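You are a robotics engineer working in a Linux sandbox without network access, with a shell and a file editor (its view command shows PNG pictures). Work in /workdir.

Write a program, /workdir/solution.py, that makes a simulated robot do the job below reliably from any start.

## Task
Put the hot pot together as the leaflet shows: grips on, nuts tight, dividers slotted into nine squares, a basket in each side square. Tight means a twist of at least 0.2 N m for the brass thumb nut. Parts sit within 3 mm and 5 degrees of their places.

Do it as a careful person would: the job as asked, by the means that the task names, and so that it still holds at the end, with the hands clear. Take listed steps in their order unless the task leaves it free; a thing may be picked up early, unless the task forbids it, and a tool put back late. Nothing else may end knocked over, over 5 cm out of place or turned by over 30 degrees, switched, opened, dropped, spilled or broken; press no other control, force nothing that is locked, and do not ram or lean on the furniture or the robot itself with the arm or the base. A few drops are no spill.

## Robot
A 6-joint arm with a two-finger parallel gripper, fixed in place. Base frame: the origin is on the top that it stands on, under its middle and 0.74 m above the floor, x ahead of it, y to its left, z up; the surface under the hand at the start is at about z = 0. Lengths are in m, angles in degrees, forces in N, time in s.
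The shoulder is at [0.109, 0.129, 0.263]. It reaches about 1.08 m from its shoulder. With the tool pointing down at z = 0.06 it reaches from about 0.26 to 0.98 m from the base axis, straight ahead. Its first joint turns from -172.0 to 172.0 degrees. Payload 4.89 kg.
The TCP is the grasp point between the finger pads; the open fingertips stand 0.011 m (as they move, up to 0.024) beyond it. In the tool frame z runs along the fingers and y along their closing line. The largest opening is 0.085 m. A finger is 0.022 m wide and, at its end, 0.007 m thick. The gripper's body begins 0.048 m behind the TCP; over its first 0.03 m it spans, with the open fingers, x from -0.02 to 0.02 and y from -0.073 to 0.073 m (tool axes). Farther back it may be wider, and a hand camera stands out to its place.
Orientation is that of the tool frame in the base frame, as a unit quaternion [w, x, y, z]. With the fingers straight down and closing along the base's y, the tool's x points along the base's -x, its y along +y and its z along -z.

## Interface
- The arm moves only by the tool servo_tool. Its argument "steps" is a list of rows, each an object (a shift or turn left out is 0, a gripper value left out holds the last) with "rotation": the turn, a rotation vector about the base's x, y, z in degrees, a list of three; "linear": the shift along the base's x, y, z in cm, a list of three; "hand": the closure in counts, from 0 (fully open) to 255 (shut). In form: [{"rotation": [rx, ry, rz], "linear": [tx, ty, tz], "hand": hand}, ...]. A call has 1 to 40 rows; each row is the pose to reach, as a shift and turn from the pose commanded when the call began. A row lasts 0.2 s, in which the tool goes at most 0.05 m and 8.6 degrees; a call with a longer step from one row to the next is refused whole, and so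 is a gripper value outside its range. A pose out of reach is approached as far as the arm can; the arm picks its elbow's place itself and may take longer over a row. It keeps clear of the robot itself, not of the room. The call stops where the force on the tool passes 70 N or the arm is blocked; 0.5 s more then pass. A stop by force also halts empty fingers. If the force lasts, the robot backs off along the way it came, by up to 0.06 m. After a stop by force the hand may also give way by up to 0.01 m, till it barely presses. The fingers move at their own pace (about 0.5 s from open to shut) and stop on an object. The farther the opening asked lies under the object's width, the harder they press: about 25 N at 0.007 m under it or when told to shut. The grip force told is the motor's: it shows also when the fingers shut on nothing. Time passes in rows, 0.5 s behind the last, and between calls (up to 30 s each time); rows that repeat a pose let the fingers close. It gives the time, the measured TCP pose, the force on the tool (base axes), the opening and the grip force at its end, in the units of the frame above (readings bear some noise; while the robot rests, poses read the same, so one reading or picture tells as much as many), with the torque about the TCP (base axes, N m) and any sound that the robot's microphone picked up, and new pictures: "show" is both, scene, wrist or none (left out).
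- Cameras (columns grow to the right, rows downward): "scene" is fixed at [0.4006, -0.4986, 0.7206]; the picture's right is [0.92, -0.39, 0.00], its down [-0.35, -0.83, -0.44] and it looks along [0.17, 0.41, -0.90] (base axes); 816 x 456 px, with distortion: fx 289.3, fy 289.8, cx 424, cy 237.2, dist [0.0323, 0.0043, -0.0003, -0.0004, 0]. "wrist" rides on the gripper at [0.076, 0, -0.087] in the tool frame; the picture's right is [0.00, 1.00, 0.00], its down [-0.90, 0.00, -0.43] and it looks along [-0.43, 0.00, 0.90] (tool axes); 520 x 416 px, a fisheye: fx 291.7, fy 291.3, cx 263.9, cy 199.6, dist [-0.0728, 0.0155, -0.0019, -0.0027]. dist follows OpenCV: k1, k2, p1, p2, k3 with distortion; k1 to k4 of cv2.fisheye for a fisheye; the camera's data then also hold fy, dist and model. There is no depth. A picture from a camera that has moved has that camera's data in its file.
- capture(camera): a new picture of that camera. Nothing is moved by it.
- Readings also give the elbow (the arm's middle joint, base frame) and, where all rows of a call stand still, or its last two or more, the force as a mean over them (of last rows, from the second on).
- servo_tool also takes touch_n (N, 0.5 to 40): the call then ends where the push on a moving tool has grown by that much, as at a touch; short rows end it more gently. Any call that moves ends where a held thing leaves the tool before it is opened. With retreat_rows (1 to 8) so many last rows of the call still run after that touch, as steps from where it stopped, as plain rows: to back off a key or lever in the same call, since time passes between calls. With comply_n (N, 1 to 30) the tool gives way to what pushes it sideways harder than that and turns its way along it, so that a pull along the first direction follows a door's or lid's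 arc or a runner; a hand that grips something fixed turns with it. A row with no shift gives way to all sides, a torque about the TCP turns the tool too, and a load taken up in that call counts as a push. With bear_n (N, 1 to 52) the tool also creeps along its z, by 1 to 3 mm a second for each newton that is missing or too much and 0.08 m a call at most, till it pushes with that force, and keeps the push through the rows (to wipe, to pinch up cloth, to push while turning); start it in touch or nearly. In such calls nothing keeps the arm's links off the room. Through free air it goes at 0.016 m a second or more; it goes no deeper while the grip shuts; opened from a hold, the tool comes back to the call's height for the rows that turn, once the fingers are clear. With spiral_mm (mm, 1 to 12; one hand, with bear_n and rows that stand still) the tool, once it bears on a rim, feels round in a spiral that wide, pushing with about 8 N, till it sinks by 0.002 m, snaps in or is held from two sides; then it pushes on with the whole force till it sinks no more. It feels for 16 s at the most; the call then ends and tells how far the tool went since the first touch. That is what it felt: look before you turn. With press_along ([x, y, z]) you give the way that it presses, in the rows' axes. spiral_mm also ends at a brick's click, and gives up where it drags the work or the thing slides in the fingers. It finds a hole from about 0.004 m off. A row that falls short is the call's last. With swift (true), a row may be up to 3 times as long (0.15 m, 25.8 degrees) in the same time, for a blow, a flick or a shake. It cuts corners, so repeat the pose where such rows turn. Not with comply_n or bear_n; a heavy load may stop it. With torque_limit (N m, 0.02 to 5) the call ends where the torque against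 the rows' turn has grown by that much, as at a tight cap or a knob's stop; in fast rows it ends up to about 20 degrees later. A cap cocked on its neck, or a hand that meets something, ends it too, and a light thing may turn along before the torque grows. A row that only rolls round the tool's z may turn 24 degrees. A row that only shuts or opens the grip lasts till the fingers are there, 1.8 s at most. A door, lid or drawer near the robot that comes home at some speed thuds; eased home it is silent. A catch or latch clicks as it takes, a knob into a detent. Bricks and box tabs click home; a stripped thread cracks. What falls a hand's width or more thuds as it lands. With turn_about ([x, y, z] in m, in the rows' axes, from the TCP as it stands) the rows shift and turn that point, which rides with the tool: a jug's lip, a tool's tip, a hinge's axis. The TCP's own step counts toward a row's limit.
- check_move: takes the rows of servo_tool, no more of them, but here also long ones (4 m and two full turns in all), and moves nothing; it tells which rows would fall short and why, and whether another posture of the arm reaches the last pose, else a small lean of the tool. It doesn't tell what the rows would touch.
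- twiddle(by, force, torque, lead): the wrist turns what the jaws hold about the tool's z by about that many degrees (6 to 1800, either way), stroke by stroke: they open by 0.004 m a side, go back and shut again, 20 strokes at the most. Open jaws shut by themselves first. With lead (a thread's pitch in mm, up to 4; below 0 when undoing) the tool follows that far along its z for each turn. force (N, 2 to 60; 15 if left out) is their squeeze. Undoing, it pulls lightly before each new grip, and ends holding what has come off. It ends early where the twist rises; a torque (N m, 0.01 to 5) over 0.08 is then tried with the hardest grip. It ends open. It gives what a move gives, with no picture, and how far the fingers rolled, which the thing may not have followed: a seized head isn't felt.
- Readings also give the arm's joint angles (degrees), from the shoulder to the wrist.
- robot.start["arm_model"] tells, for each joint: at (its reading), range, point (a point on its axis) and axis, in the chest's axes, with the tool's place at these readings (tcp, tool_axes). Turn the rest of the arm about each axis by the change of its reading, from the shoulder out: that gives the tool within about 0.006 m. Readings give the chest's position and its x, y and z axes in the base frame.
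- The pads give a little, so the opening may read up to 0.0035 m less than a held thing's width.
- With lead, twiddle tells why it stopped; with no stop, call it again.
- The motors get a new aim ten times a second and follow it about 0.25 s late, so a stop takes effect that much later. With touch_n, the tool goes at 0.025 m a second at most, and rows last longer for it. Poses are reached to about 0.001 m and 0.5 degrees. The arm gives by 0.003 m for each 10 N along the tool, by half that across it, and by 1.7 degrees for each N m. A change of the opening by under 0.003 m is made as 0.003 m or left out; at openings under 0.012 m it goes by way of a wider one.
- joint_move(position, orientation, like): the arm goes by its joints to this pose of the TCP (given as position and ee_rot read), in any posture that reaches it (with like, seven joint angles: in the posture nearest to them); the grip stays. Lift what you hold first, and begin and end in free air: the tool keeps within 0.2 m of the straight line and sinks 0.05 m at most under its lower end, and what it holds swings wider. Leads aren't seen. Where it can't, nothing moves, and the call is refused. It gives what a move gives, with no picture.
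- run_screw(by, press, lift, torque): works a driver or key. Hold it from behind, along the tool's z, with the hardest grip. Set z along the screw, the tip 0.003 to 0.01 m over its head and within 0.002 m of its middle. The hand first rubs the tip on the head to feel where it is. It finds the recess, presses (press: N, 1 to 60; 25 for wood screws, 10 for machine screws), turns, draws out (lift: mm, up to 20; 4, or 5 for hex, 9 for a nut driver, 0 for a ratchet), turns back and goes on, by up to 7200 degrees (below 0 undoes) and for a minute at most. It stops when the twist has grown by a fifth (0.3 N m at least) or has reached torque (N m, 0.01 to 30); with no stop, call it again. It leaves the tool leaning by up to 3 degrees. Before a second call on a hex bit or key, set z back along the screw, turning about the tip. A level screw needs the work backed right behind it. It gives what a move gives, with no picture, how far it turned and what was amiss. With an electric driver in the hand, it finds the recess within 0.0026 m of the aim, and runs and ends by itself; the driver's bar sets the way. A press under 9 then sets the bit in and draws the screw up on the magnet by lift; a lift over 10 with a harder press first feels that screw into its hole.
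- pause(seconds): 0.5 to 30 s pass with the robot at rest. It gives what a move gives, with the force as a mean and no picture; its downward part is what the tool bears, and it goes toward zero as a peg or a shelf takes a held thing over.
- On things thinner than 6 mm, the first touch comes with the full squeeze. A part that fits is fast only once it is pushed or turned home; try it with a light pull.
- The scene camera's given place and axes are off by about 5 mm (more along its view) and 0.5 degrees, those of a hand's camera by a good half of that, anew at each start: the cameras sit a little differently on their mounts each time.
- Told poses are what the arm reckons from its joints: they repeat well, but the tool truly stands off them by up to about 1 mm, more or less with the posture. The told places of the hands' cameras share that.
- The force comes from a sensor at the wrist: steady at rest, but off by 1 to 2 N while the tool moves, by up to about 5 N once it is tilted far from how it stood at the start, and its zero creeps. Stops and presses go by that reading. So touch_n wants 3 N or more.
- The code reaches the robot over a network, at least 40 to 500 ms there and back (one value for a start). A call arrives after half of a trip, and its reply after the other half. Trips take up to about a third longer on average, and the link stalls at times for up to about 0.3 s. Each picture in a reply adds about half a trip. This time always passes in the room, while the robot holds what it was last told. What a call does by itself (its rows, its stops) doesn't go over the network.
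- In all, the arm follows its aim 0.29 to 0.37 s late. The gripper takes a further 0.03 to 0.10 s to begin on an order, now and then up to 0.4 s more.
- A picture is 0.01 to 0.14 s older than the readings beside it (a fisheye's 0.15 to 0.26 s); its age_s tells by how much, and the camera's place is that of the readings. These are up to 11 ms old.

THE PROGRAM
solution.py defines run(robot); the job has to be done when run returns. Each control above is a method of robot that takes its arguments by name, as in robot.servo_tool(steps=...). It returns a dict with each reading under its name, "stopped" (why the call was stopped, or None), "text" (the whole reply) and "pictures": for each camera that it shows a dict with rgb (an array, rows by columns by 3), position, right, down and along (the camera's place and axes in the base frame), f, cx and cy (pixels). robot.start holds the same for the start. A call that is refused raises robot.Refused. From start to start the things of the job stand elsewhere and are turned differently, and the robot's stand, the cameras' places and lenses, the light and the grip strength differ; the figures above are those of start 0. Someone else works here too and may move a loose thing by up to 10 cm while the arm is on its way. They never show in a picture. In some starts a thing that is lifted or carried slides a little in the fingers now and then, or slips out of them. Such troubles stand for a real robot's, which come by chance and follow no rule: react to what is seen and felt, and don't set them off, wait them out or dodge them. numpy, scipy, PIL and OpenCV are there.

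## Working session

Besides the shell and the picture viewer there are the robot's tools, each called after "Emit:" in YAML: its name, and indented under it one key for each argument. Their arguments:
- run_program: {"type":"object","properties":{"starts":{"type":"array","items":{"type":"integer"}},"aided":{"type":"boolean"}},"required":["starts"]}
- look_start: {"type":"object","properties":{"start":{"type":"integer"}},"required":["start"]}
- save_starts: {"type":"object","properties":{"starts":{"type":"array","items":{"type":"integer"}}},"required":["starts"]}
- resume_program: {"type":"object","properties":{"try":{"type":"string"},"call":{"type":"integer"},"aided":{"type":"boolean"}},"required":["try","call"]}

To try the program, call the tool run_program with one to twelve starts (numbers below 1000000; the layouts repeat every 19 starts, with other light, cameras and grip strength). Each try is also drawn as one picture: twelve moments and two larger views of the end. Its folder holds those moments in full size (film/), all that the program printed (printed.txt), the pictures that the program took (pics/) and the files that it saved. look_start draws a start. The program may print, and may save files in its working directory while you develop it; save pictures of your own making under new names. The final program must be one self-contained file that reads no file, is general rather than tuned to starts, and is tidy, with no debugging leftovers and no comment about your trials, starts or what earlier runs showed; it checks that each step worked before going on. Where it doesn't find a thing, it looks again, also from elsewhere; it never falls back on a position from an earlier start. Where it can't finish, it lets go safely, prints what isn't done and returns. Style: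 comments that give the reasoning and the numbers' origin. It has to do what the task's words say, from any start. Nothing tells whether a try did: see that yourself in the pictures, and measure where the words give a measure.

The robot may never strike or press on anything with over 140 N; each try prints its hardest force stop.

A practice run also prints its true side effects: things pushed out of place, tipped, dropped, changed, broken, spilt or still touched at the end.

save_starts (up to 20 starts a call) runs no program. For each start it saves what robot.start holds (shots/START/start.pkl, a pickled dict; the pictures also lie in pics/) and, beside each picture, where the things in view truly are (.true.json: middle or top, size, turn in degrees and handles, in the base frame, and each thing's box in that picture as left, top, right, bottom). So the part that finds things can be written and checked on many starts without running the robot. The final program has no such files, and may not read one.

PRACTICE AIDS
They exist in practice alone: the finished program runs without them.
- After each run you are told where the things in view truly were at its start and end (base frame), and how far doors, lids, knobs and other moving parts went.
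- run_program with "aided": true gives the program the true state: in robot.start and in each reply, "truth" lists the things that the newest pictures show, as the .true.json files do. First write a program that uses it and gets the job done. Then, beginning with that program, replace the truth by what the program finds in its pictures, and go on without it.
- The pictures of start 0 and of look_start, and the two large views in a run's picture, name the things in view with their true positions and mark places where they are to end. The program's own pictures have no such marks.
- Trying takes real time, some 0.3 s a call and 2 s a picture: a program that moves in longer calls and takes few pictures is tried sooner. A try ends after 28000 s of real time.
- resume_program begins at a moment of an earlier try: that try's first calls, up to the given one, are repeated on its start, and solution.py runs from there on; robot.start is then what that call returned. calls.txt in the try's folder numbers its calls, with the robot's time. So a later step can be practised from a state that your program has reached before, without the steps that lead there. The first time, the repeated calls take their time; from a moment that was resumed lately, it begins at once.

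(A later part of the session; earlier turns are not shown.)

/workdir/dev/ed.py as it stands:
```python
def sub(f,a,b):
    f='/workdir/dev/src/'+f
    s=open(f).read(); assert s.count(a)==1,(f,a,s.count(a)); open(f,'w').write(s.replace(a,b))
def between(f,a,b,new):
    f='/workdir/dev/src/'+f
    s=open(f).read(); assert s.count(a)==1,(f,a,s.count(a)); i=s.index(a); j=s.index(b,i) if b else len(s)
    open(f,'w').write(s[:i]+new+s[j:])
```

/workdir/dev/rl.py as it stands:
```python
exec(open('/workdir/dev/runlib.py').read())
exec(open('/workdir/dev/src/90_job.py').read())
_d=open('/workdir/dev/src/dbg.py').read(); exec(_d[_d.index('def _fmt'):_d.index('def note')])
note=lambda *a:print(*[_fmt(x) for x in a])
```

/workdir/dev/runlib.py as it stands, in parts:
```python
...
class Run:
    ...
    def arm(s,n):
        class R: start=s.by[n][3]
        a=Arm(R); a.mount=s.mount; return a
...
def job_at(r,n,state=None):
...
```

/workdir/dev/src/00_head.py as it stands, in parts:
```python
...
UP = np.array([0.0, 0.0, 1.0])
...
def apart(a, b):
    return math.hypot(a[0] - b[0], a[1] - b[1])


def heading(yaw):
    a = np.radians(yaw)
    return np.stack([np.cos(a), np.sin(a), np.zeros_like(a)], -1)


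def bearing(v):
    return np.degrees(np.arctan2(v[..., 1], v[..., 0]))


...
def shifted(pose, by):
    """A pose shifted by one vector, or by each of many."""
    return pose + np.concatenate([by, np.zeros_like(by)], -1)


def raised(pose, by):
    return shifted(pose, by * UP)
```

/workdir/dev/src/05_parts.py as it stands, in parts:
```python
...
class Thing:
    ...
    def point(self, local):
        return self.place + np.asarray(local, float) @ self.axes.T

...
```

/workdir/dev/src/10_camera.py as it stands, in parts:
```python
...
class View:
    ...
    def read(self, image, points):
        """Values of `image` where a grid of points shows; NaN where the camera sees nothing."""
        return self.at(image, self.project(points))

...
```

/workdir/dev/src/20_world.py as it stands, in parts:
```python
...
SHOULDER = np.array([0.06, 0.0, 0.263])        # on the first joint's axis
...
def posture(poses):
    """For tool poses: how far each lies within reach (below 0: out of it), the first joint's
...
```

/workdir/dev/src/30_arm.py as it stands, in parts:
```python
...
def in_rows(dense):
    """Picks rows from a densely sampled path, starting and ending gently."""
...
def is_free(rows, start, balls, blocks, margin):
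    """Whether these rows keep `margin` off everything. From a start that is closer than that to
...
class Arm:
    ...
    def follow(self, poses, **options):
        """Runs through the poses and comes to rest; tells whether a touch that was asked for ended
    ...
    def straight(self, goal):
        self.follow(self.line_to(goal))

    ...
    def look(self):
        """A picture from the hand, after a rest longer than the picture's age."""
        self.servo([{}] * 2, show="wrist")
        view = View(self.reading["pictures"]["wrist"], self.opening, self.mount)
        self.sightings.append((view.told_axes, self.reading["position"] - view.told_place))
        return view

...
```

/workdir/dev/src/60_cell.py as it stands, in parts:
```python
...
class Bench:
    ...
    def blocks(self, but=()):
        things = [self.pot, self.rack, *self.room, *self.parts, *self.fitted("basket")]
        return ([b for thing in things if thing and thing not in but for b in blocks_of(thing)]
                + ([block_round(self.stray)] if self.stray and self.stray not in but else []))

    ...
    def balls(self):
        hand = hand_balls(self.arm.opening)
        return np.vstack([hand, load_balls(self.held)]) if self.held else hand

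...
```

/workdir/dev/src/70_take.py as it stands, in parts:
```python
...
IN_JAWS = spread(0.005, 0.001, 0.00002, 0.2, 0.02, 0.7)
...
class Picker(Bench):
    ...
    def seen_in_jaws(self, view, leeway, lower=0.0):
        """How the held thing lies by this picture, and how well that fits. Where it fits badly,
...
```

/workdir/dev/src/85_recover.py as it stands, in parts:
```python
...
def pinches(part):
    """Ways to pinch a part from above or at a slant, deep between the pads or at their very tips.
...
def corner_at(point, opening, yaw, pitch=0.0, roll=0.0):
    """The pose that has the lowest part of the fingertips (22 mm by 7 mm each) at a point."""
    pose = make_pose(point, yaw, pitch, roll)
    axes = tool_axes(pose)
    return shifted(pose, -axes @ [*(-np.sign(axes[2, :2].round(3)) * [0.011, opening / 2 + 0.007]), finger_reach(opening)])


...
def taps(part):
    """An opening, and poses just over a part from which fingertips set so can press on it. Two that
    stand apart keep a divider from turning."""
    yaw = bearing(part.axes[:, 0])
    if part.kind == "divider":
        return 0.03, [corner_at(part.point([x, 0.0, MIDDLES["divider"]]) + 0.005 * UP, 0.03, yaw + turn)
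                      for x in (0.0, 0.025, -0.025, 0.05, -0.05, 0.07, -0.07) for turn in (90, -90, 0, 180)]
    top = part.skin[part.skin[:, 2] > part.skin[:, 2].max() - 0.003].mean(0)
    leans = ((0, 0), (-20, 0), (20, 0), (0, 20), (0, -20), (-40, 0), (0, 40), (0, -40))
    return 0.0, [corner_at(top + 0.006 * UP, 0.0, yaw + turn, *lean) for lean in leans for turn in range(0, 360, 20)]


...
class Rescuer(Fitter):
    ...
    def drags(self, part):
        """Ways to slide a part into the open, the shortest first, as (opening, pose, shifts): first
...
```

View /workdir/runs/055_start78/film.png

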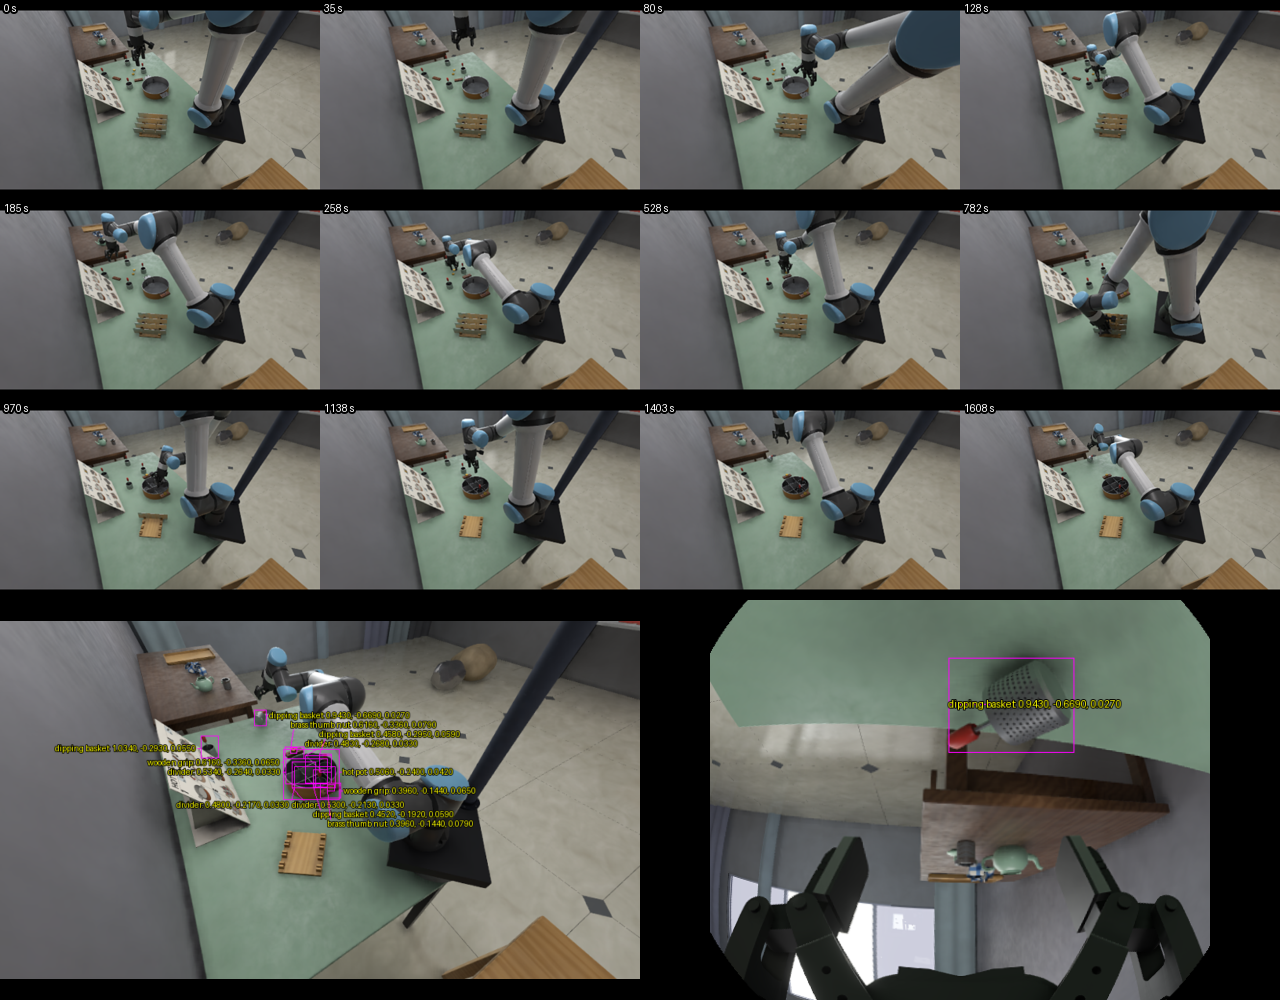

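```bash
cd /workdir/dev/src; cat 70_take.py
```

```text
# ---------------------------------------------------------------------------------- taking things

# Where each kind is pinched: the height on it, and how far the fingertips go past that point. On
# flat things this leaves them 3 to 4 mm over the table.
PINCH = {"grip": (0.010, 0.0055), "nut": (0.011, 0.0055), "basket": (0.094, 0.013), "divider": (0.046, 0.012)}
HOVER = 0.07                                   # from here the open jaws frame a thing in the picture

# The pads leave a thing free along its x. It may also slide downward in them, and pivot a little.
IN_JAWS = spread(0.005, 0.001, 0.00002, 0.2, 0.02, 0.7)
SLIDING = spread(0.0002, 0.0002, 0.005, 0.3, 1.0, 0.7)


class Grasp:
    def __init__(self, thing, turn, pitch, width, opening, cost):
        height, past = PINCH[thing.kind]
        if height < 0.02:
            height += 0.009 * abs(math.sin(math.radians(pitch)))     # a leaning pad's corner dips
        yaw = thing.yaw + turn
        pinch = make_pose(thing.point([0, 0, height]), yaw, pitch)
        self.pose = shifted(pinch, (past - finger_reach(width)) * tool_axes(pinch)[:, 2])
        self.turn, self.pitch, self.width, self.opening, self.cost = turn, pitch, width, opening, cost
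        self.thing = thing
        self.posed = upright(thing.kind, thing.place, yaw) if thing.kind in ROUND_KINDS else thing

    def on(self, thing):
        return Grasp(thing, self.turn, self.pitch, self.width, self.opening, self.cost)


def grasps(thing):
    """Ways to take a thing. Leaning gains reach and gets round neighbours; it costs more towards
    the camera's side, where the camera comes low and sees the thing at a slant."""
    leans = {0: 0.0, -15: 1.0, -30: 2.0, 15: 2.0, -45: 3.5, 30: 4.0}
    if thing.kind == "divider":
        leans = {-20: 0.0, -30: 1.0, -40: 3.0}     # so that the camera sees its near end
        jaws = [(0, 0.002, 0.016, 0.0)]
    elif thing.kind == "grip":
        jaws = [(0, 2 * GRIP_HALF[1], 0.046, 0.0), (90, 2 * GRIP_HALF[0], 0.085, 3.0)]
    else:
        width = 2 * (NUT_RADIUS if thing.kind == "nut" else KNOB_RADIUS)
        jaws = [(turn, width, 0.042, 0.0) for turn in range(0, 180, 15)]
    return [Grasp(thing, turn + flip, pitch, width, opening, cost + leans[pitch])
            for turn, width, opening, cost in jaws for flip in (0, 180) for pitch in leans]


def in_tool(thing, pose):
    axes = tool_axes(pose)
    return Thing(thing.kind, (thing.place - pose[:3]) @ axes, axes.T @ thing.axes)


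def tool_pose(held, seat):
    """The tool pose that brings a held thing onto its seat."""
    axes = seat.axes @ held.axes.T
    return pose_of(seat.place - axes @ held.place, axes)


class Picker(Bench):
    """Takes things from the table and keeps track of how they lie in the jaws."""

    def turning(self, poses):
        """How far the wrist has to turn to each pose, in half turns."""
        now = to_polar(self.arm.pose)[3]
        return np.array([abs(to_polar(pose)[3] - now) for pose in poses]) / 180.0

    def seat_costs(self, held, opening, seats):
        """For each of these seats, how awkward it is to bring a thing held like this there."""
        poses = np.array([tool_pose(held, seat) for seat in seats])
        balls = hand_balls(opening)
        body = balls[balls[:, 2] < -0.03]
        gaps = np.min([clearance(poses, body, self.blocks()), clearance(poses, balls, self.blocks(but=[self.pot])),
                       clearance(raised(poses, 0.09), balls, self.blocks())], axis=0)
        return np.where(gaps > 0.001, 100.0 * np.maximum(0.0, 0.02 - gaps) + self.turning(poses), np.inf)

    def best_grasp(self, things, seats, blocks_for):
        """The easiest grasp on any of these things with which it can also be put in place."""
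        options = []
        for thing in things:
            blocks = blocks_for(thing)
            for opening, group in itertools.groupby(grasps(thing), lambda grasp: grasp.opening):
                group = list(group)
                poses = np.array([grasp.pose for grasp in group])
                gaps = np.min([clearance(raised(poses, lift), hand_balls(opening), blocks)
                               for lift in (0.0, HOVER / 2, HOVER, 0.13)], axis=0)
                costs = 250.0 * np.maximum(0.0, 0.015 - gaps) + self.turning(poses)
                options += [(grasp.cost + cost, grasp) for grasp, cost, gap in zip(group, costs, gaps) if gap > 0.002]
        for _, grasp in sorted(options, key=lambda option: option[0]):
            held = in_tool(grasp.posed, grasp.pose)
            if (np.isfinite(self.seat_costs(held, grasp.width + 0.012, seats)).any()
                    and self.way(self.arm.pose, raised(grasp.pose, HOVER), hand_balls(grasp.opening)) is not None):
                return grasp
        return None

    def close_on(self, grasp):
        """Comes down from the hover pose, shuts the jaws and checks what they hold by its width."""
        if self.arm.feel(grasp.pose, 8.0, pace=0.005):
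            self.arm.straight(raised(self.arm.pose, HOVER))
            raise Astray(f"the hand met something on its way down to the {grasp.thing.kind}", grasp.thing.place)
        self.arm.settle_on(grasp.pose)
        if not self.arm.shut_on(grasp.width, over=0.003):
            width = self.arm.opening
            self.arm.jaws(grasp.opening)
            self.arm.straight(raised(grasp.pose, HOVER))
            raise Astray(f"the jaws shut to {width * 1000:.1f} mm, which is no {grasp.thing.kind}", grasp.thing.place)
        note('grasp', grasp.thing, grasp.turn, grasp.pitch)  #DBG
        self.width = self.arm.opening
        # The pads bring the thing into their middle and into line with them.
        held = in_tool(grasp.posed, self.arm.pose)
        planned = in_tool(grasp.posed, grasp.pose)
        self.held = Thing(held.kind, held.place * [1, 0, 1], planned.axes)

    def fetch_part(self, kind, seats):
        """Picks up a grip, a nut or a basket. Since things may be moved at any time, it is looked
        at from above with its neighbours, and once more between the open jaws."""
        def of_kind():
            return [part for part in self.parts if part.kind == kind]

        def choose(parts):
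            return self.best_grasp(parts, seats, lambda part: self.blocks(but=[part]))

        looked, doubts = None, 0
        for _ in range(10):
            if not self.search(of_kind):
                raise Astray(f"no {kind} stands on the table", self.pot.place)
            grasp = choose([part for part in of_kind() if looked is not None and apart(part.place, looked) < 0.03])
            grasp = grasp or choose(of_kind())
            spot = (grasp.thing if grasp else of_kind()[0]).place
            if looked is None or apart(spot, looked) > 0.03:
                yaws = grasp.pose[3] + TURNS if grasp else None
                self.update_parts([self.look_at(spot, 0.33, yaws)], spot, 0.2)
                looked = spot
                continue
            if not grasp:
                break
            self.arm.jaws(grasp.opening)
            self.travel([raised(grasp.pose, HOVER)])
            seen, share, _ = fit([self.arm.look()], grasp.posed, ON_TABLE, (14, 6, 3))
            note('hover', seen, share, (seen.place - grasp.thing.place) * 1e3)  #DBG
            if share < 0.4:
                looked, doubts = None, doubts + 1
                if doubts > 2:
                    break
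                continue
            grasp.thing.place = seen.place * [1, 1, 0]
            if kind not in ROUND_KINDS:
                grasp.thing.axes = level_axes(seen.yaw)
            if apart(seen.place, spot) < 0.006:
                self.parts.remove(grasp.thing)
                self.close_on(grasp.on(grasp.thing))
                self.held = self.seen_in_jaws(self.arm.look(), IN_JAWS)[0]
                self.arm.straight(raised(self.arm.pose, 0.11))
                return
        self.parts = [part for part in self.parts if apart(part.place, spot) > 0.015]
        raise Astray(f"the {kind} does not stand so that it can be taken as usual", spot)

    def find_dividers(self):
        """The dividers in the rack, each with whether its slots seem to be up. The look is repeated
        from another side till it is squarely on the rack and has all their ends in sight."""
        for attempt in range(4):
            if not self.search(lambda: self.rack):
                raise Trouble("the rack is nowhere to be seen")
            aim = self.rack
            yaws = sorted(aim.yaw + np.arange(0.0, 360.0, 90.0), key=lambda yaw: abs(wrap(yaw - self.arm.pose[3])))
            self.arm.jaws(0.085)
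            view = self.look_at(aim.place + RACK_TOP * UP, 0.28, np.roll(yaws, -min(attempt, 1)), high=15.0)
            self.update_parts([view], aim.place, 0.2)
            lines, self.racked = spot_dividers([view], self.rack.place), []
            for _, place, yaw in lines:
                divider = upright("divider", place + (RACK_TOP - DIVIDER_HEIGHT) * UP, yaw)
                shift, plain = divider_shift(view, divider)
                note('divider', divider.moved(np.array([shift, 0, 0, 0, 0, 0])), plain)  #DBG
                if plain > 0.3:
                    self.racked.append(divider.moved(np.array([shift, 0, 0, 0, 0, 0])))
            if self.racked:
                self.rack = rack_under(self.racked, self.rack.place)
                square = apart(self.rack.place, aim.place) < 0.04 and abs(wrap(self.rack.yaw - aim.yaw, 90.0)) < 20
                if attempt == 3 or (square and len(self.racked) == len(lines)):
                    return [(divider, slots_up(view, divider)) for divider in self.racked]
        raise Astray("no divider stands in the rack", self.rack.place)

    def hover_over(self, grasp):
        """Looks at a divider from just above. Tells whether its slots are up, or None if it is not
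        in its place any more. This look and the last each tell its place along itself to 0.4 mm
        or so, and the guides leave 1.3 mm; the closer one counts a little more."""
        self.arm.jaws(grasp.opening)
        self.travel([raised(grasp.pose, HOVER)])
        view, ends = self.arm.look(), (near_end(grasp.thing, self.arm.axes),)
        shift, plain = divider_shift(view, grasp.thing, ends)
        note('hover', shift * 1e3, plain)  #DBG
        if plain < 0.3 or abs(shift) > 0.004:
            return None
        grasp.thing.place = grasp.thing.point([0.6 * shift, 0.0, 0.0])
        return slots_up(view, grasp.thing, ends)

    def take_divider(self, grasp):
        self.racked.remove(grasp.thing)
        self.emptied = grasp
        self.close_on(grasp)

    def divider_grasp(self, dividers, among, seats):
        def blocks_for(divider):
            return self.blocks(but=[self.rack]) + [b for other in among if other is not divider for b in blocks_of(other)]

        return self.best_grasp(dividers, seats, blocks_for)

    def within_reach(self, seats, way=np.zeros(3)):
        """Those of the rack's dividers that the hand could take if the rack were moved by `way`."""
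        moved = [Thing("divider", divider.place + way, divider.axes) for divider in self.racked]
        return [divider for divider, there in zip(self.racked, moved) if self.divider_grasp([there], moved, seats)]

    def slide_rack(self, way):
        """Moves the rack by the divider that is held in it: as far along `way` as the arm reaches,
        and as leaves the rack 1 cm off everything else."""
        shifts = np.linspace(0.0, 1.0, 13)[1:, None] * way
        blocks, rack = self.blocks(but=[self.rack]), self.rack.point(box(DIVIDER_HALF, 0.08, 0.01, 0.06))
        free = clearance(shifted(self.arm.pose, shifts), hand_balls(0.016), blocks) > 0.002
        outline = np.linspace(rack[:, None], rack[None], 9).reshape(-1, 3)
        free &= distance(outline + shifts[:, None], blocks + STAND).min(1) > 0.01
        if free[0]:
            start = self.arm.point
            self.arm.feel(shifted(self.arm.pose, shifts[np.cumprod(free).sum() - 1]), 20.0)
            moved = (self.arm.point - start) * [1, 1, 0]
            note('slid rack', moved * 1e3, self.arm.reading['ft_force'])  #DBG
            self.dragged += moved
            for thing in (self.rack, *self.racked):
                thing.place = thing.place + moved
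            self.arm.straight(shifted(self.arm.pose, -0.001 * unit(way)))       # off the posts again

    def bring_rack_in_reach(self, seats):
        """The hand can only lean along a divider, so those that stand crosswise may be too far or
        too near for it. It then moves the rack by one that it can take; tells whether it did."""
        handles = self.within_reach(seats)
        if len(handles) in (0, len(self.racked)):
            return False
        ways = [shift * self.rack.axes[:, 1] for shift in (0.0, 0.02, -0.02, 0.04, -0.04, 0.07, -0.07)]
        way = max(ways, key=lambda way: len(self.within_reach(seats, way)))
        if not way.any():
            return False
        leading = max(handles, key=lambda divider: divider.place @ way)
        grasp = self.divider_grasp([leading], self.racked, seats)
        if self.hover_over(grasp) is not None:
            self.take_divider(grasp)
            self.slide_rack(way + 0.01 * unit(way))
            self.let_go()
        return True

    def fetch_divider(self, up, seats):
        """Picks up a divider that has its slots up, or down. The look from close by decides that.
        Before the last one is lifted out, it takes the rack back to its place."""
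        other_way = []
        for attempt in range(6):
            dividers = [(divider, seems_up) for divider, seems_up in self.find_dividers()
                        if all(apart(divider.place, place) > 0.01 for place in other_way)]
            if not dividers:
                raise Astray(f"the rack holds no divider with its slots {'up' if up else 'down'}", self.rack.place)
            if attempt < 2 and not other_way and self.bring_rack_in_reach(seats):
                continue
            likely = [divider for divider, seems_up in dividers if seems_up == up]
            grasp = self.divider_grasp(likely or [divider for divider, _ in dividers], self.racked, seats)
            is_up = self.hover_over(grasp) if grasp else None
            if is_up == up:
                self.take_divider(grasp)
                if len(self.fitted("divider")) == 3 and self.dragged.any():
                    self.slide_rack(-self.dragged)
                self.arm.straight(raised(self.arm.pose, 0.11))
                return
            if is_up is not None:
                other_way.append(grasp.thing.place)
        raise Trouble("no divider could be taken from the rack")

    def let_go(self):
        """Opens just far enough to come free, and backs away upward."""
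        self.held = None
        self.arm.jaws(min(0.085, max(self.width + 0.010, 0.014)))
        self.arm.straight(raised(self.arm.pose, HOVER))

    def load(self, held):
        """A held thing in the base frame."""
        return Thing(held.kind, self.arm.point + self.arm.axes @ held.place, self.arm.axes @ held.axes)

    def seen_in_jaws(self, view, leeway, lower=0.0):
        """How the held thing lies by this picture, and how well that fits. Where it fits badly,
        what was thought before stands."""
        if abs(self.held.axes[1, 0]) > 0.7:                # held by its ends
            leeway = leeway[[1, 0, 2, 4, 3, 5]]
        load = self.load(self.held)
        load.place[2] -= lower
        seen, share, _ = fit([view], load, leeway, (10, 5, 2))
        seen = in_tool(seen, self.arm.pose)
        pivot = Rotation.from_matrix(seen.axes @ self.held.axes.T).as_rotvec() * [0, 1, 0]
        note('load', seen.kind, lower, (seen.place - self.held.place) * 1e3, np.degrees(pivot[1]), share)  #DBG
        if share < 0.4:
            return self.held, 0.0
        return Thing(seen.kind, seen.place * [1, 0, 1], Rotation.from_rotvec(pivot).as_matrix() @ self.held.axes), share

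    def see_slide(self, view):
        """Follows a held grip that has slid down in the jaws."""
        seen, _ = max((self.seen_in_jaws(view, SLIDING, lower) for lower in (0.0, 0.005)), key=lambda fitted: fitted[1])
        if np.linalg.norm(seen.place - self.held.place) > 0.001:
            note('SLID')  #DBG
            self.held = seen


def rack_under(dividers, near):
    """The rack that has these dividers in its slots, and lies nearest to a rough place."""
    yaw = dividers[0].yaw + np.median([wrap(divider.yaw - dividers[0].yaw, 180.0) for divider in dividers])
    along, across, _ = (np.array([divider.place - near for divider in dividers]) @ level_axes(yaw)).T
    middles = [across.min() - slot for slot in RACK_SLOTS]
    middle = min(middles, key=lambda m: abs(m) + 10.0 * max(0.0, across.max() - m - RACK_SLOTS[-1] - 0.01))
    return upright("rack", near + level_axes(yaw) @ [np.median(along), middle, 0.0], yaw)


def near_end(divider, axes):
    """The sign of the divider's end that lies on the camera's side of the tool."""
    return int(np.sign(divider.axes[:, 0] @ axes[:, 0]))
```

```bash
cd /workdir/dev; cat src/t_state.py; cat src/30_arm.py
```

```text
def restore(robot, mount, bias, pot, room, rack, filled, parts=()):
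    j = Job(robot); j.arm.mount = np.r_[np.array(mount[:3]) * 1e-3, np.radians(mount[3:])]; j.arm.bias[:2] = np.array(bias) * 1e-3; j.arm.take(j.arm.reading)
    P = lambda kind, p: upright(kind, [p[0] * 1e-3, p[1] * 1e-3, 0], p[2])
    j.pot = P(POT_KINDS[min(2, filled)], pot); j.room = [P('leaflet', room[0]), P('wall', room[1])]; j.rack = P('rack', rack)
    j.filled = list(SEATS[:filled]); j.parts = [P(p[0], p[1:]) for p in parts]
    return j
def true_flat(j):
    return [(t['centre'], t['yaw'], t['tilt']) for t in j.arm.reading.get('truth', []) if t['name'] == 'divider' and 20 < t['tilt'] < 160]
# ---------------------------------------------------------------------------------- moving

# Openings that the jaws reach at these closure counts, as the gripper reads them.
JAW_OPENINGS = [0.0, 0.0099, 0.0211, 0.0320, 0.0419, 0.0640, 0.0851]
JAW_COUNTS = [255, 224, 192, 160, 128, 64, 0]
ROW_SHIFT, ROW_TURN = 0.042, 7.0               # a row may go 0.05 m and 8.6 degrees


def to_polar(pose):
    """[radius, bearing, z, yaw from the arm's plane, pitch, roll] about the first joint. Paths that
    are straight in these terms neither cut through the base nor wind the wrist past its stop."""
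    out = pose[:3] - SHOULDER
    swing = posture(pose[None])[1][0]
    yaw = swing + wrap(pose[3] - swing)
    return np.array([math.hypot(out[0], out[1]), bearing(out), pose[2], yaw - bearing(out), *pose[4:]])


def from_polar(polar):
    flat = SHOULDER + polar[:, :1] * heading(polar[:, 1])
    return np.column_stack([flat[:, :2], polar[:, 2], polar[:, 3] + polar[:, 1], polar[:, 4:]])


def in_rows(dense):
    """Picks rows from a densely sampled path, starting and ending gently."""
    turns = Rotation.from_matrix(tool_axes(dense))
    cost = np.maximum(np.linalg.norm(np.diff(dense[:, :3], axis=0), axis=1) / ROW_SHIFT,
                      np.degrees((turns[1:] * turns[:-1].inv()).magnitude()) / ROW_TURN)
    along = np.concatenate([[0.0], np.cumsum(cost + 1e-9)])
    count = math.ceil(along[-1]) + 2
    pace = np.minimum(1.0, 0.4 * np.minimum(np.arange(count) + 1, count - np.arange(count)))
    at = np.cumsum(pace) / pace.sum() * along[-1]
    return np.column_stack([np.interp(at, along, column) for column in dense.T])


def polar_path(corners):
    legs = [from_polar(np.linspace(a, b, 30)) for a, b in zip(corners, corners[1:])]
    return in_rows(np.vstack(legs))


def above(polar, height):
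    """A polar pose raised to `height`, and drawn in as far as the arm's reach then calls for."""
    if polar[2] >= height:
        return polar
    options = np.array([[polar[0] - inward, polar[1], height, *polar[3:]] for inward in np.arange(0.0, 0.1, 0.01)])
    return options[np.argmax(posture(from_polar(options))[0] > 0.002)]


def is_free(rows, start, balls, blocks, margin):
    """Whether these rows keep `margin` off everything. From a start that is closer than that to
    something, they have to lead steadily out. In passing, the arm may use a little of the reach
    that is kept in reserve."""
    poses = np.vstack([start, rows, (rows[1:] + rows[:-1]) / 2])
    gaps = clearance(poses, balls, blocks, overreach=0.004)
    leaving = max(gaps[0], -0.05) - 0.002 + 0.1 * np.linalg.norm(poses[:, :3] - start[:3], axis=1)
    return (gaps >= np.minimum(margin, leaving))[1:].all()


def route(start, goal, balls, blocks, lowest):
    """Rows that go up to at least `lowest`, across and down, 15 mm off everything or at need 6 mm
    (or as far off as the ends are); or None. Where no plain arc will do, the arm swings before or
    after it changes its reach, or turns the hand at mid reach, if need be well ahead of the pole."""
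    ends = clearance(np.array([start, goal]), balls, blocks)
    if ends[1] < 0:
        return None
    a, b = to_polar(start), to_polar(goal)
    half, ahead = (a + b) / 2, np.array([1.0, 0.7, 1.0, 1.0, 1.0, 1.0])
    detours = ([], [(a[0], half)], [(b[0], half)], *([(radius, a), (radius, b)] for radius in (0.55, 0.75, 0.42)),
               [(a[0], (a + half) / 2), (0.55, half), (0.55, b)], [(b[0] - 0.1, b)],
               [(0.75, a * ahead), (0.75, b * ahead)])
    for margin, detour, height in itertools.product((0.015, 0.006), detours, lowest + np.array([0.0, 0.05, 0.12, 0.2])):
        over_a, over_b = above(a, height), above(b, height)
        level = max(over_a[2], over_b[2])
        rows = polar_path([a, over_a, *([radius, c[1], level, *c[3:]] for radius, c in detour), over_b, b])
        if is_free(rows, start, balls, blocks, np.clip(ends.min() - 0.002, 0.0, margin)):
            return rows
    return None


class Arm:
    """The robot's controls in terms of absolute poses."""

    def __init__(self, robot):
        self.robot = robot
        self.mount = np.zeros(6)
        self.bias = np.zeros(3)
        self.sightings = []
        self.take(robot.start)

    def take(self, reading):
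        """Keeps a reading. Rows count from the last commanded pose, which is taken to be the
        measured one; so each move also works off the small error that the last one left."""
        self.reading = reading
        w, x, y, z = reading["ee_rot"]
        self.point = np.array(reading["position"], float) - self.bias
        self.axes = Rotation.from_quat([x, y, z, w]).as_matrix()
        self.opening = reading["opening"]
        return reading

    @property
    def pose(self):
        return pose_of(self.point, self.axes)

    @property
    def holds(self):
        """Whether the jaws press on something; the thinnest thing, a divider, reads about 1.5 mm."""
        return self.reading["grip_force"] > 3.0 and self.opening > 0.0007

    def rows_to(self, poses):
        turns = Rotation.from_matrix(tool_axes(poses) @ self.axes.T)
        return [{"linear": ((pose[:3] - self.point) * 100).tolist(), "rotation": turn.tolist()}
                for pose, turn in zip(poses, turns.as_rotvec(degrees=True))]

    def call(self, control, **arguments):
        """Works one of the robot's controls; returns why it was stopped, if it was."""
        try:
            return self.take(getattr(self.robot, control)(**arguments))["stopped"] or ""
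        except self.robot.Refused as refusal:
            raise Trouble(f"{control} was refused: {refusal}") from refusal

    def servo(self, rows, **options):
        held = self.holds and "hand" not in rows[0]
        stop = self.call("servo_tool", steps=rows, **options)
        if "left the tool" in stop or (held and not self.holds):
            raise Dropped("it slipped out of the fingers", self.point)
        return stop

    def follow(self, poses, **options):
        """Runs through the poses and comes to rest; tells whether a touch that was asked for ended
        that. From anything else that stops it, the arm draws back the way it came."""
        most = 22 if np.ptp(poses[:, 3]) > 90 else 39      # a call stays under half a turn
        for part in np.array_split(poses, math.ceil(len(poses) / most)):
            path, rows = np.vstack([self.pose, part]), self.rows_to(part)
            stop = self.servo(rows + rows[-1:], **options)
            if "force" in stop and "touch_n" in options:
                return True
            if stop:
                here = np.argmin([np.abs(self.offset_to(pose) * [1, 1, 1, 0.005, 0.005, 0.005]).sum() for pose in path])
                self.servo(self.rows_to(self.line_to(path[max(0, here - 2)])))
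            if stop or "out of reach" in self.reading["text"]:
                raise Stuck(f"a move ended early: {stop or 'out of reach'}")
        return False

    def offset_to(self, goal):
        offset = goal - self.pose
        offset[3] = wrap(offset[3])
        return offset

    def line_to(self, goal):
        return in_rows(self.pose + np.linspace(0, self.offset_to(goal), 10))

    def straight(self, goal):
        self.follow(self.line_to(goal))

    def settle_on(self, goal):
        """Each move ends up to 1 mm and 0.5 degrees off, so it is repeated for a better end."""
        for _ in range(4):
            offset = self.offset_to(goal)
            if np.abs(offset[:3]).max() < 0.00025 and np.abs(offset[3:]).max() < 0.15:
                break
            self.straight(goal)

    def feel(self, goal, force, pace=0.002):
        """A slow straight move (`pace` a row, as a stop takes effect 0.3 s late) that ends at a
        touch; tells whether it did."""
        offset = self.offset_to(goal)
        count = min(39, math.ceil(np.linalg.norm(offset[:3]) / pace + 0.1))
        return self.follow(self.pose + np.linspace(0, offset, count + 1)[1:], touch_n=force)

    def jaws(self, *openings):
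        counts = np.interp([*openings, openings[-1], openings[-1]], JAW_OPENINGS, JAW_COUNTS)
        self.servo([{"hand": float(count)} for count in counts])

    def shut_on(self, width, over):
        """Shuts the jaws and tells whether they stop on a thing this wide, or up to `over` wider.
        From wide open the fingertips swing down fast, and could ram the table. So on a wide thing
        they go in the gripper's smallest steps, to 7 mm under its width, which gives the full squeeze."""
        self.jaws(*np.arange(width - 0.007, self.opening - 0.003, 0.0035)[::-1] if width > 0.04 else [0.0])
        note('shut', width, self.opening, self.reading['grip_force'], self.pose, self.reading['ft_force'])  #DBG
        return self.holds and -min(0.004, width / 2) < self.opening - width < over

    def look(self):
        """A picture from the hand, after a rest longer than the picture's age."""
        self.servo([{}] * 2, show="wrist")
        view = View(self.reading["pictures"]["wrist"], self.opening, self.mount)
        self.sightings.append((view.told_axes, self.reading["position"] - view.told_place))
        return view

    def find_bias(self):
        """The told places of the tool and of its camera disagree by up to a millimetre, the same
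        way all over the table. Pictures taken all ways round tell that from the fixed step
        between the two; from here on the tool is read in the camera's terms."""
        design = np.vstack([np.hstack([axes, np.eye(3)[:, :2]]) for axes, _ in self.sightings])
        steps = np.concatenate([step for _, step in self.sightings])
        self.bias[:2] = np.linalg.lstsq(design, steps, rcond=None)[0][3:]
        self.take(self.reading)
```

```bash
cd /workdir/dev; cat > chk.py <<'E'
"""Reads 'truly, at the end' rows (start: x y yaw ...) from stdin and measures them against the pot."""
import sys,re,numpy as np
for line in sys.stdin:
    if not line.strip(): continue
    name,rest=line.split(':',1)
    v=np.array(rest.split(),float); pot=v[:2]; P=v[2:].reshape(-1,2)   # dividers x4, baskets x4, grips x2, nuts x2
    u=P[10]-P[11]; u/=np.linalg.norm(u); R=np.array([u,[-u[1],u[0]]]); c=(P[10]+P[11])/2
    L=(P-c)@R.T
    def err(pts,seats): return max(min(np.linalg.norm(p-s) for s in seats) for p in pts)
    X=lambda r:[np.array(s,float) for s in ((r,0),(-r,0),(0,r),(0,-r))]
    print(name,'pot %.1f div %.1f basket %.1f grip %.1f'%(np.linalg.norm(pot-c),err(L[:4],X(36)),err(L[4:8],X(73.7)),err(L[8:10],X(146))))
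E
python3 chk.py <<'E'
67: 561 -163 529 -147 593 -180 578 -132 544 -195 498 -129 626 -197 527 -227 595 -98 630 -33 493 -293 494 -293 629 -34
68: 559 -168 589 -186 528 -149 539 -198 578 -137 622 -204 496 -129 597 -104 521 -231 483 -292 635 -43 483 -292 634 -43
69: 296 -409 287 -374 306 -443 262 -419 331 -399 225 -429 367 -389 315 -480 277 -338 156 -448 437 -370 155 -448 437 -370
70: 309 -485 306 -449 313 -520 273 -488 345 -482 235 -491 381 -478 303 -411 315 -558 164 -497 455 -472 163 -498 454 -472
71: 604 190 580 217 629 164 578 165 631 214 553 244 653 136 658 240 551 139 497 90 711 289 711 289 497 91
72: 330 -441 367 -441 294 -442 330 -477 330 -406 330 -368 403 -441 256 -442 331 -515 329 -295 331 -587 331 -587 329 -295
73: 203 555 210 520 197 591 168 550 239 562 216 484 189 629 277 569 132 542 347 580 60 529 59 530 347 581
74: 304 -448 340 -448 268 -447 304 -484 305 -412 231 -447 377 -448 304 -523 304 -375 305 -301 303 -594 305 -302 303 -594
75: 344 -470 380 -470 308 -469 343 -505 344 -434 417 -470 272 -468 343 -543 343 -397 345 -323 341 -616 342 -616 345 -324
76: 580 -304 579 -340 580 -268 615 -305 544 -303 653 -303 505 -302 579 -378 581 -231 433 -302 725 -305 434 -302 726 -305
77: 338 -547 373 -554 303 -540 331 -583 344 -512 267 -534 352 -474 324 -618 409 -561 310 -691 365 -404 366 -404 310 -691
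E
for s in 67 68 69 70 71 72 73 74 75 76 77 78; do echo -n "$s: "; grep -h "twiddle" ../runs/055_start$s/log.txt | grep -o "torque[^']*" | cut -c1-40 | tr '\n' '|'; echo; done | cut -c1-200
```

```text
67 pot 0.7 div 1.0 basket 1.9 grip 1.4
68 pot 0.7 div 0.9 basket 1.8 grip 0.9
69 pot 0.0 div 0.8 basket 0.6 grip 0.7
70 pot 0.5 div 1.6 basket 1.2 grip 1.4
71 pot 0.0 div 0.7 basket 1.4 grip 0.9
72 pot 0.0 div 1.0 basket 0.9 grip 0.0
73 pot 0.5 div 0.9 basket 1.7 grip 1.3
74 pot 0.0 div 0.8 basket 1.4 grip 1.0
75 pot 0.5 div 1.0 basket 2.5 grip 1.0
76 pot 0.5 div 1.5 basket 1.5 grip 1.0
77 pot 0.5 div 0.9 basket 1.8 grip 1.0
67: torque asked for (0.6289 -0.0338 0.0999)|torque asked for) ()|torque asked for (0.4945 -0.2935 0.1012)|torque asked for) ()|
68: torque asked for (0.6341 -0.0439 0.1001)|torque asked for) ()|torque asked for (0.6341 -0.0438 0.1001)|torque asked for)|torque asked for (0.482 -0.2921 0.1005) |torque asked for) ()|torque asked 
69: torque asked for (0.4371 -0.3703 0.0987)|torque asked for) ()|torque asked for (0.4367 -0.37 0.0988) (|torque asked for)|torque asked for (0.1553 -0.4491 0.1011)|torque asked for) ()|torque asked 
70: torque asked for (0.4542 -0.4718 0.1019)|torque asked for) ()|torque asked for (0.4542 -0.4717 0.1019)|torque asked for)|torque asked for (0.1633 -0.499 0.1007) |torque asked for) ()|torque asked 
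71: torque asked for (0.7102 0.2901 0.1019) |torque asked for) ()|torque asked for (0.4956 0.0904 0.1004) |torque asked for) ()|
72: torque asked for (0.3295 -0.2958 0.1003)|torque asked for) ()|torque asked for (0.3294 -0.2958 0.1001)|torque asked for)|torque asked for (0.331 -0.5879 0.1011) |torque asked for) ()|torque asked 
73: torque asked for (0.3467 0.5814 0.102) (|torque asked for) ()|torque asked for (0.0588 0.5311 0.1003) |torque asked for) ()|
74: torque asked for (0.3044 -0.3019 0.1002)|torque asked for) ()|torque asked for (0.3045 -0.3019 0.1001)|torque asked for)|torque asked for (0.3025 -0.5942 0.1008)|torque asked for) ()|torque asked 
75: torque asked for (0.345 -0.3241 0.101) (|torque asked for) ()|torque asked for (0.3419 -0.6159 0.1007)|torque asked for) ()|
76: torque asked for (0.7266 -0.3044 0.1008)|torque asked for) ()|torque asked for (0.7267 -0.3046 0.1008)|torque asked for)|torque asked for (0.4341 -0.3023 0.1013)|torque asked for) ()|torque asked 
77: torque asked for (0.3695 -0.4066 0.0997)|torque asked for) ()|torque asked for (0.3693 -0.4065 0.0997)|torque asked for)|torque asked for (0.3094 -0.6903 0.1009)|torque asked for) ()|torque asked 
78: torque asked for (0.3951 -0.1442 0.1007)|torque asked for) ()|torque asked for (0.6161 -0.3354 0.1008)|torque asked for) ()|
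```

```bash
cd /workdir/dev; cat > e7.py <<'E'
from ed import *
f='70_take.py'
sub(f,'''                self.held = self.seen_in_jaws(self.arm.look(), IN_JAWS)[0]
                self.arm.straight(raised(self.arm.pose, 0.11))
                return
''','''                self.held = self.seen_in_jaws(self.arm.look(), IN_JAWS)[0]
                self.lift_away()
                return
''')
sub(f,'''    def fetch_part(self, kind, seats):''','''    def lift_away(self):
        """Lifts a part from the table. Some stand near its edge or at the end of the arm's reach,
        where one that fell could not be got back; so it goes up at a slant towards the pot, where
        its neighbours leave room for that."""
        start = self.arm.pose
        towards, most = bearing(self.pot.place - start[:3]), np.clip(apart(start, self.pot.place) - 0.25, 0.0, 0.2)
        for share, turn in itertools.product((1.0, 0.6, 0.3), (0, 20, -20, 40, -40)):
            top = shifted(start, 0.11 * UP + share * most * heading(towards + turn))
            rows = in_rows(np.vstack([start, np.linspace(raised(start, 0.015), top, 10)]))
            if is_free(rows, start, self.balls(), self.blocks(), 0.02):
                note('lift away', share * most, turn)  #DBG
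                self.arm.follow(rows)
                return
        self.arm.straight(raised(start, 0.11))

    def fetch_part(self, kind, seats):''')
f='85_recover.py'
sub(f,"(-40, 0), (0, 40), (0, -40))","(-40, 0), (0, 40), (0, -40), (-55, 0))")
E
python3 e7.py; cat > t_far.py <<'E'
exec(open('/workdir/dev/rl.py').read())
import time
r=Run('055_start78'); j,part=job_at(r,408)
op,poses=taps(part); poses=np.array(poses); sp=posture(poses)[0]
print(part.middle, apart(part.middle,SHOULDER), sp.max(), poses[sp.argmax()])
for lean in (-40,-50,-55,-60,-65,-70):
  for back in (0,0.01,0.02):
    top=part.point([0,0,0.026-back])+0.027*UP
    P=np.array([corner_at(top+0.006*UP,0.0,y,lean) for y in range(0,360,5)])
    print(lean,back,posture(P)[0].max().round(4),P[posture(P)[0].argmax()][3],end=' | ')
  print()
t=time.time(); print(next(j.drags(part),None),time.time()-t)
ps=pinches(part); P=np.array([p.pose for p in ps]); sp=posture(P)[0]; print(sp.max(),ps[sp.argmax()].pose,ps[sp.argmax()].width)
E
python3 t_far.py
```

```text
[ 0.9484 -0.7095  0.03  ] 1.1369486087128986 -0.013764087540690695 [  0.9276  -0.6331   0.0832 147.8183 -55.       0.    ]
-40 0 -0.0375 145.0 | -40 0.01 -0.0306 145.0 | -40 0.02 -0.0237 145.0 | 
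-50 0 -0.0194 145.0 | -50 0.01 -0.0125 145.0 | -50 0.02 -0.0057 150.0 | 
-55 0 -0.0144 145.0 | -55 0.01 -0.0078 150.0 | -55 0.02 -0.0025 155.0 | 
-60 0 -0.0128 150.0 | -60 0.01 -0.0075 150.0 | -60 0.02 -0.0011 155.0 | 
-65 0 -0.0137 150.0 | -65 0.01 -0.009 155.0 | -65 0.02 -0.0043 155.0 | 
-70 0 -0.0169 145.0 | -70 0.01 -0.0123 150.0 | -70 0.02 -0.0078 155.0 | 
None 0.42597222328186035
-0.01969660078156088 [   0.9286   -0.627     0.036  -104.659    22.1122  -49.8417] 0.054
```

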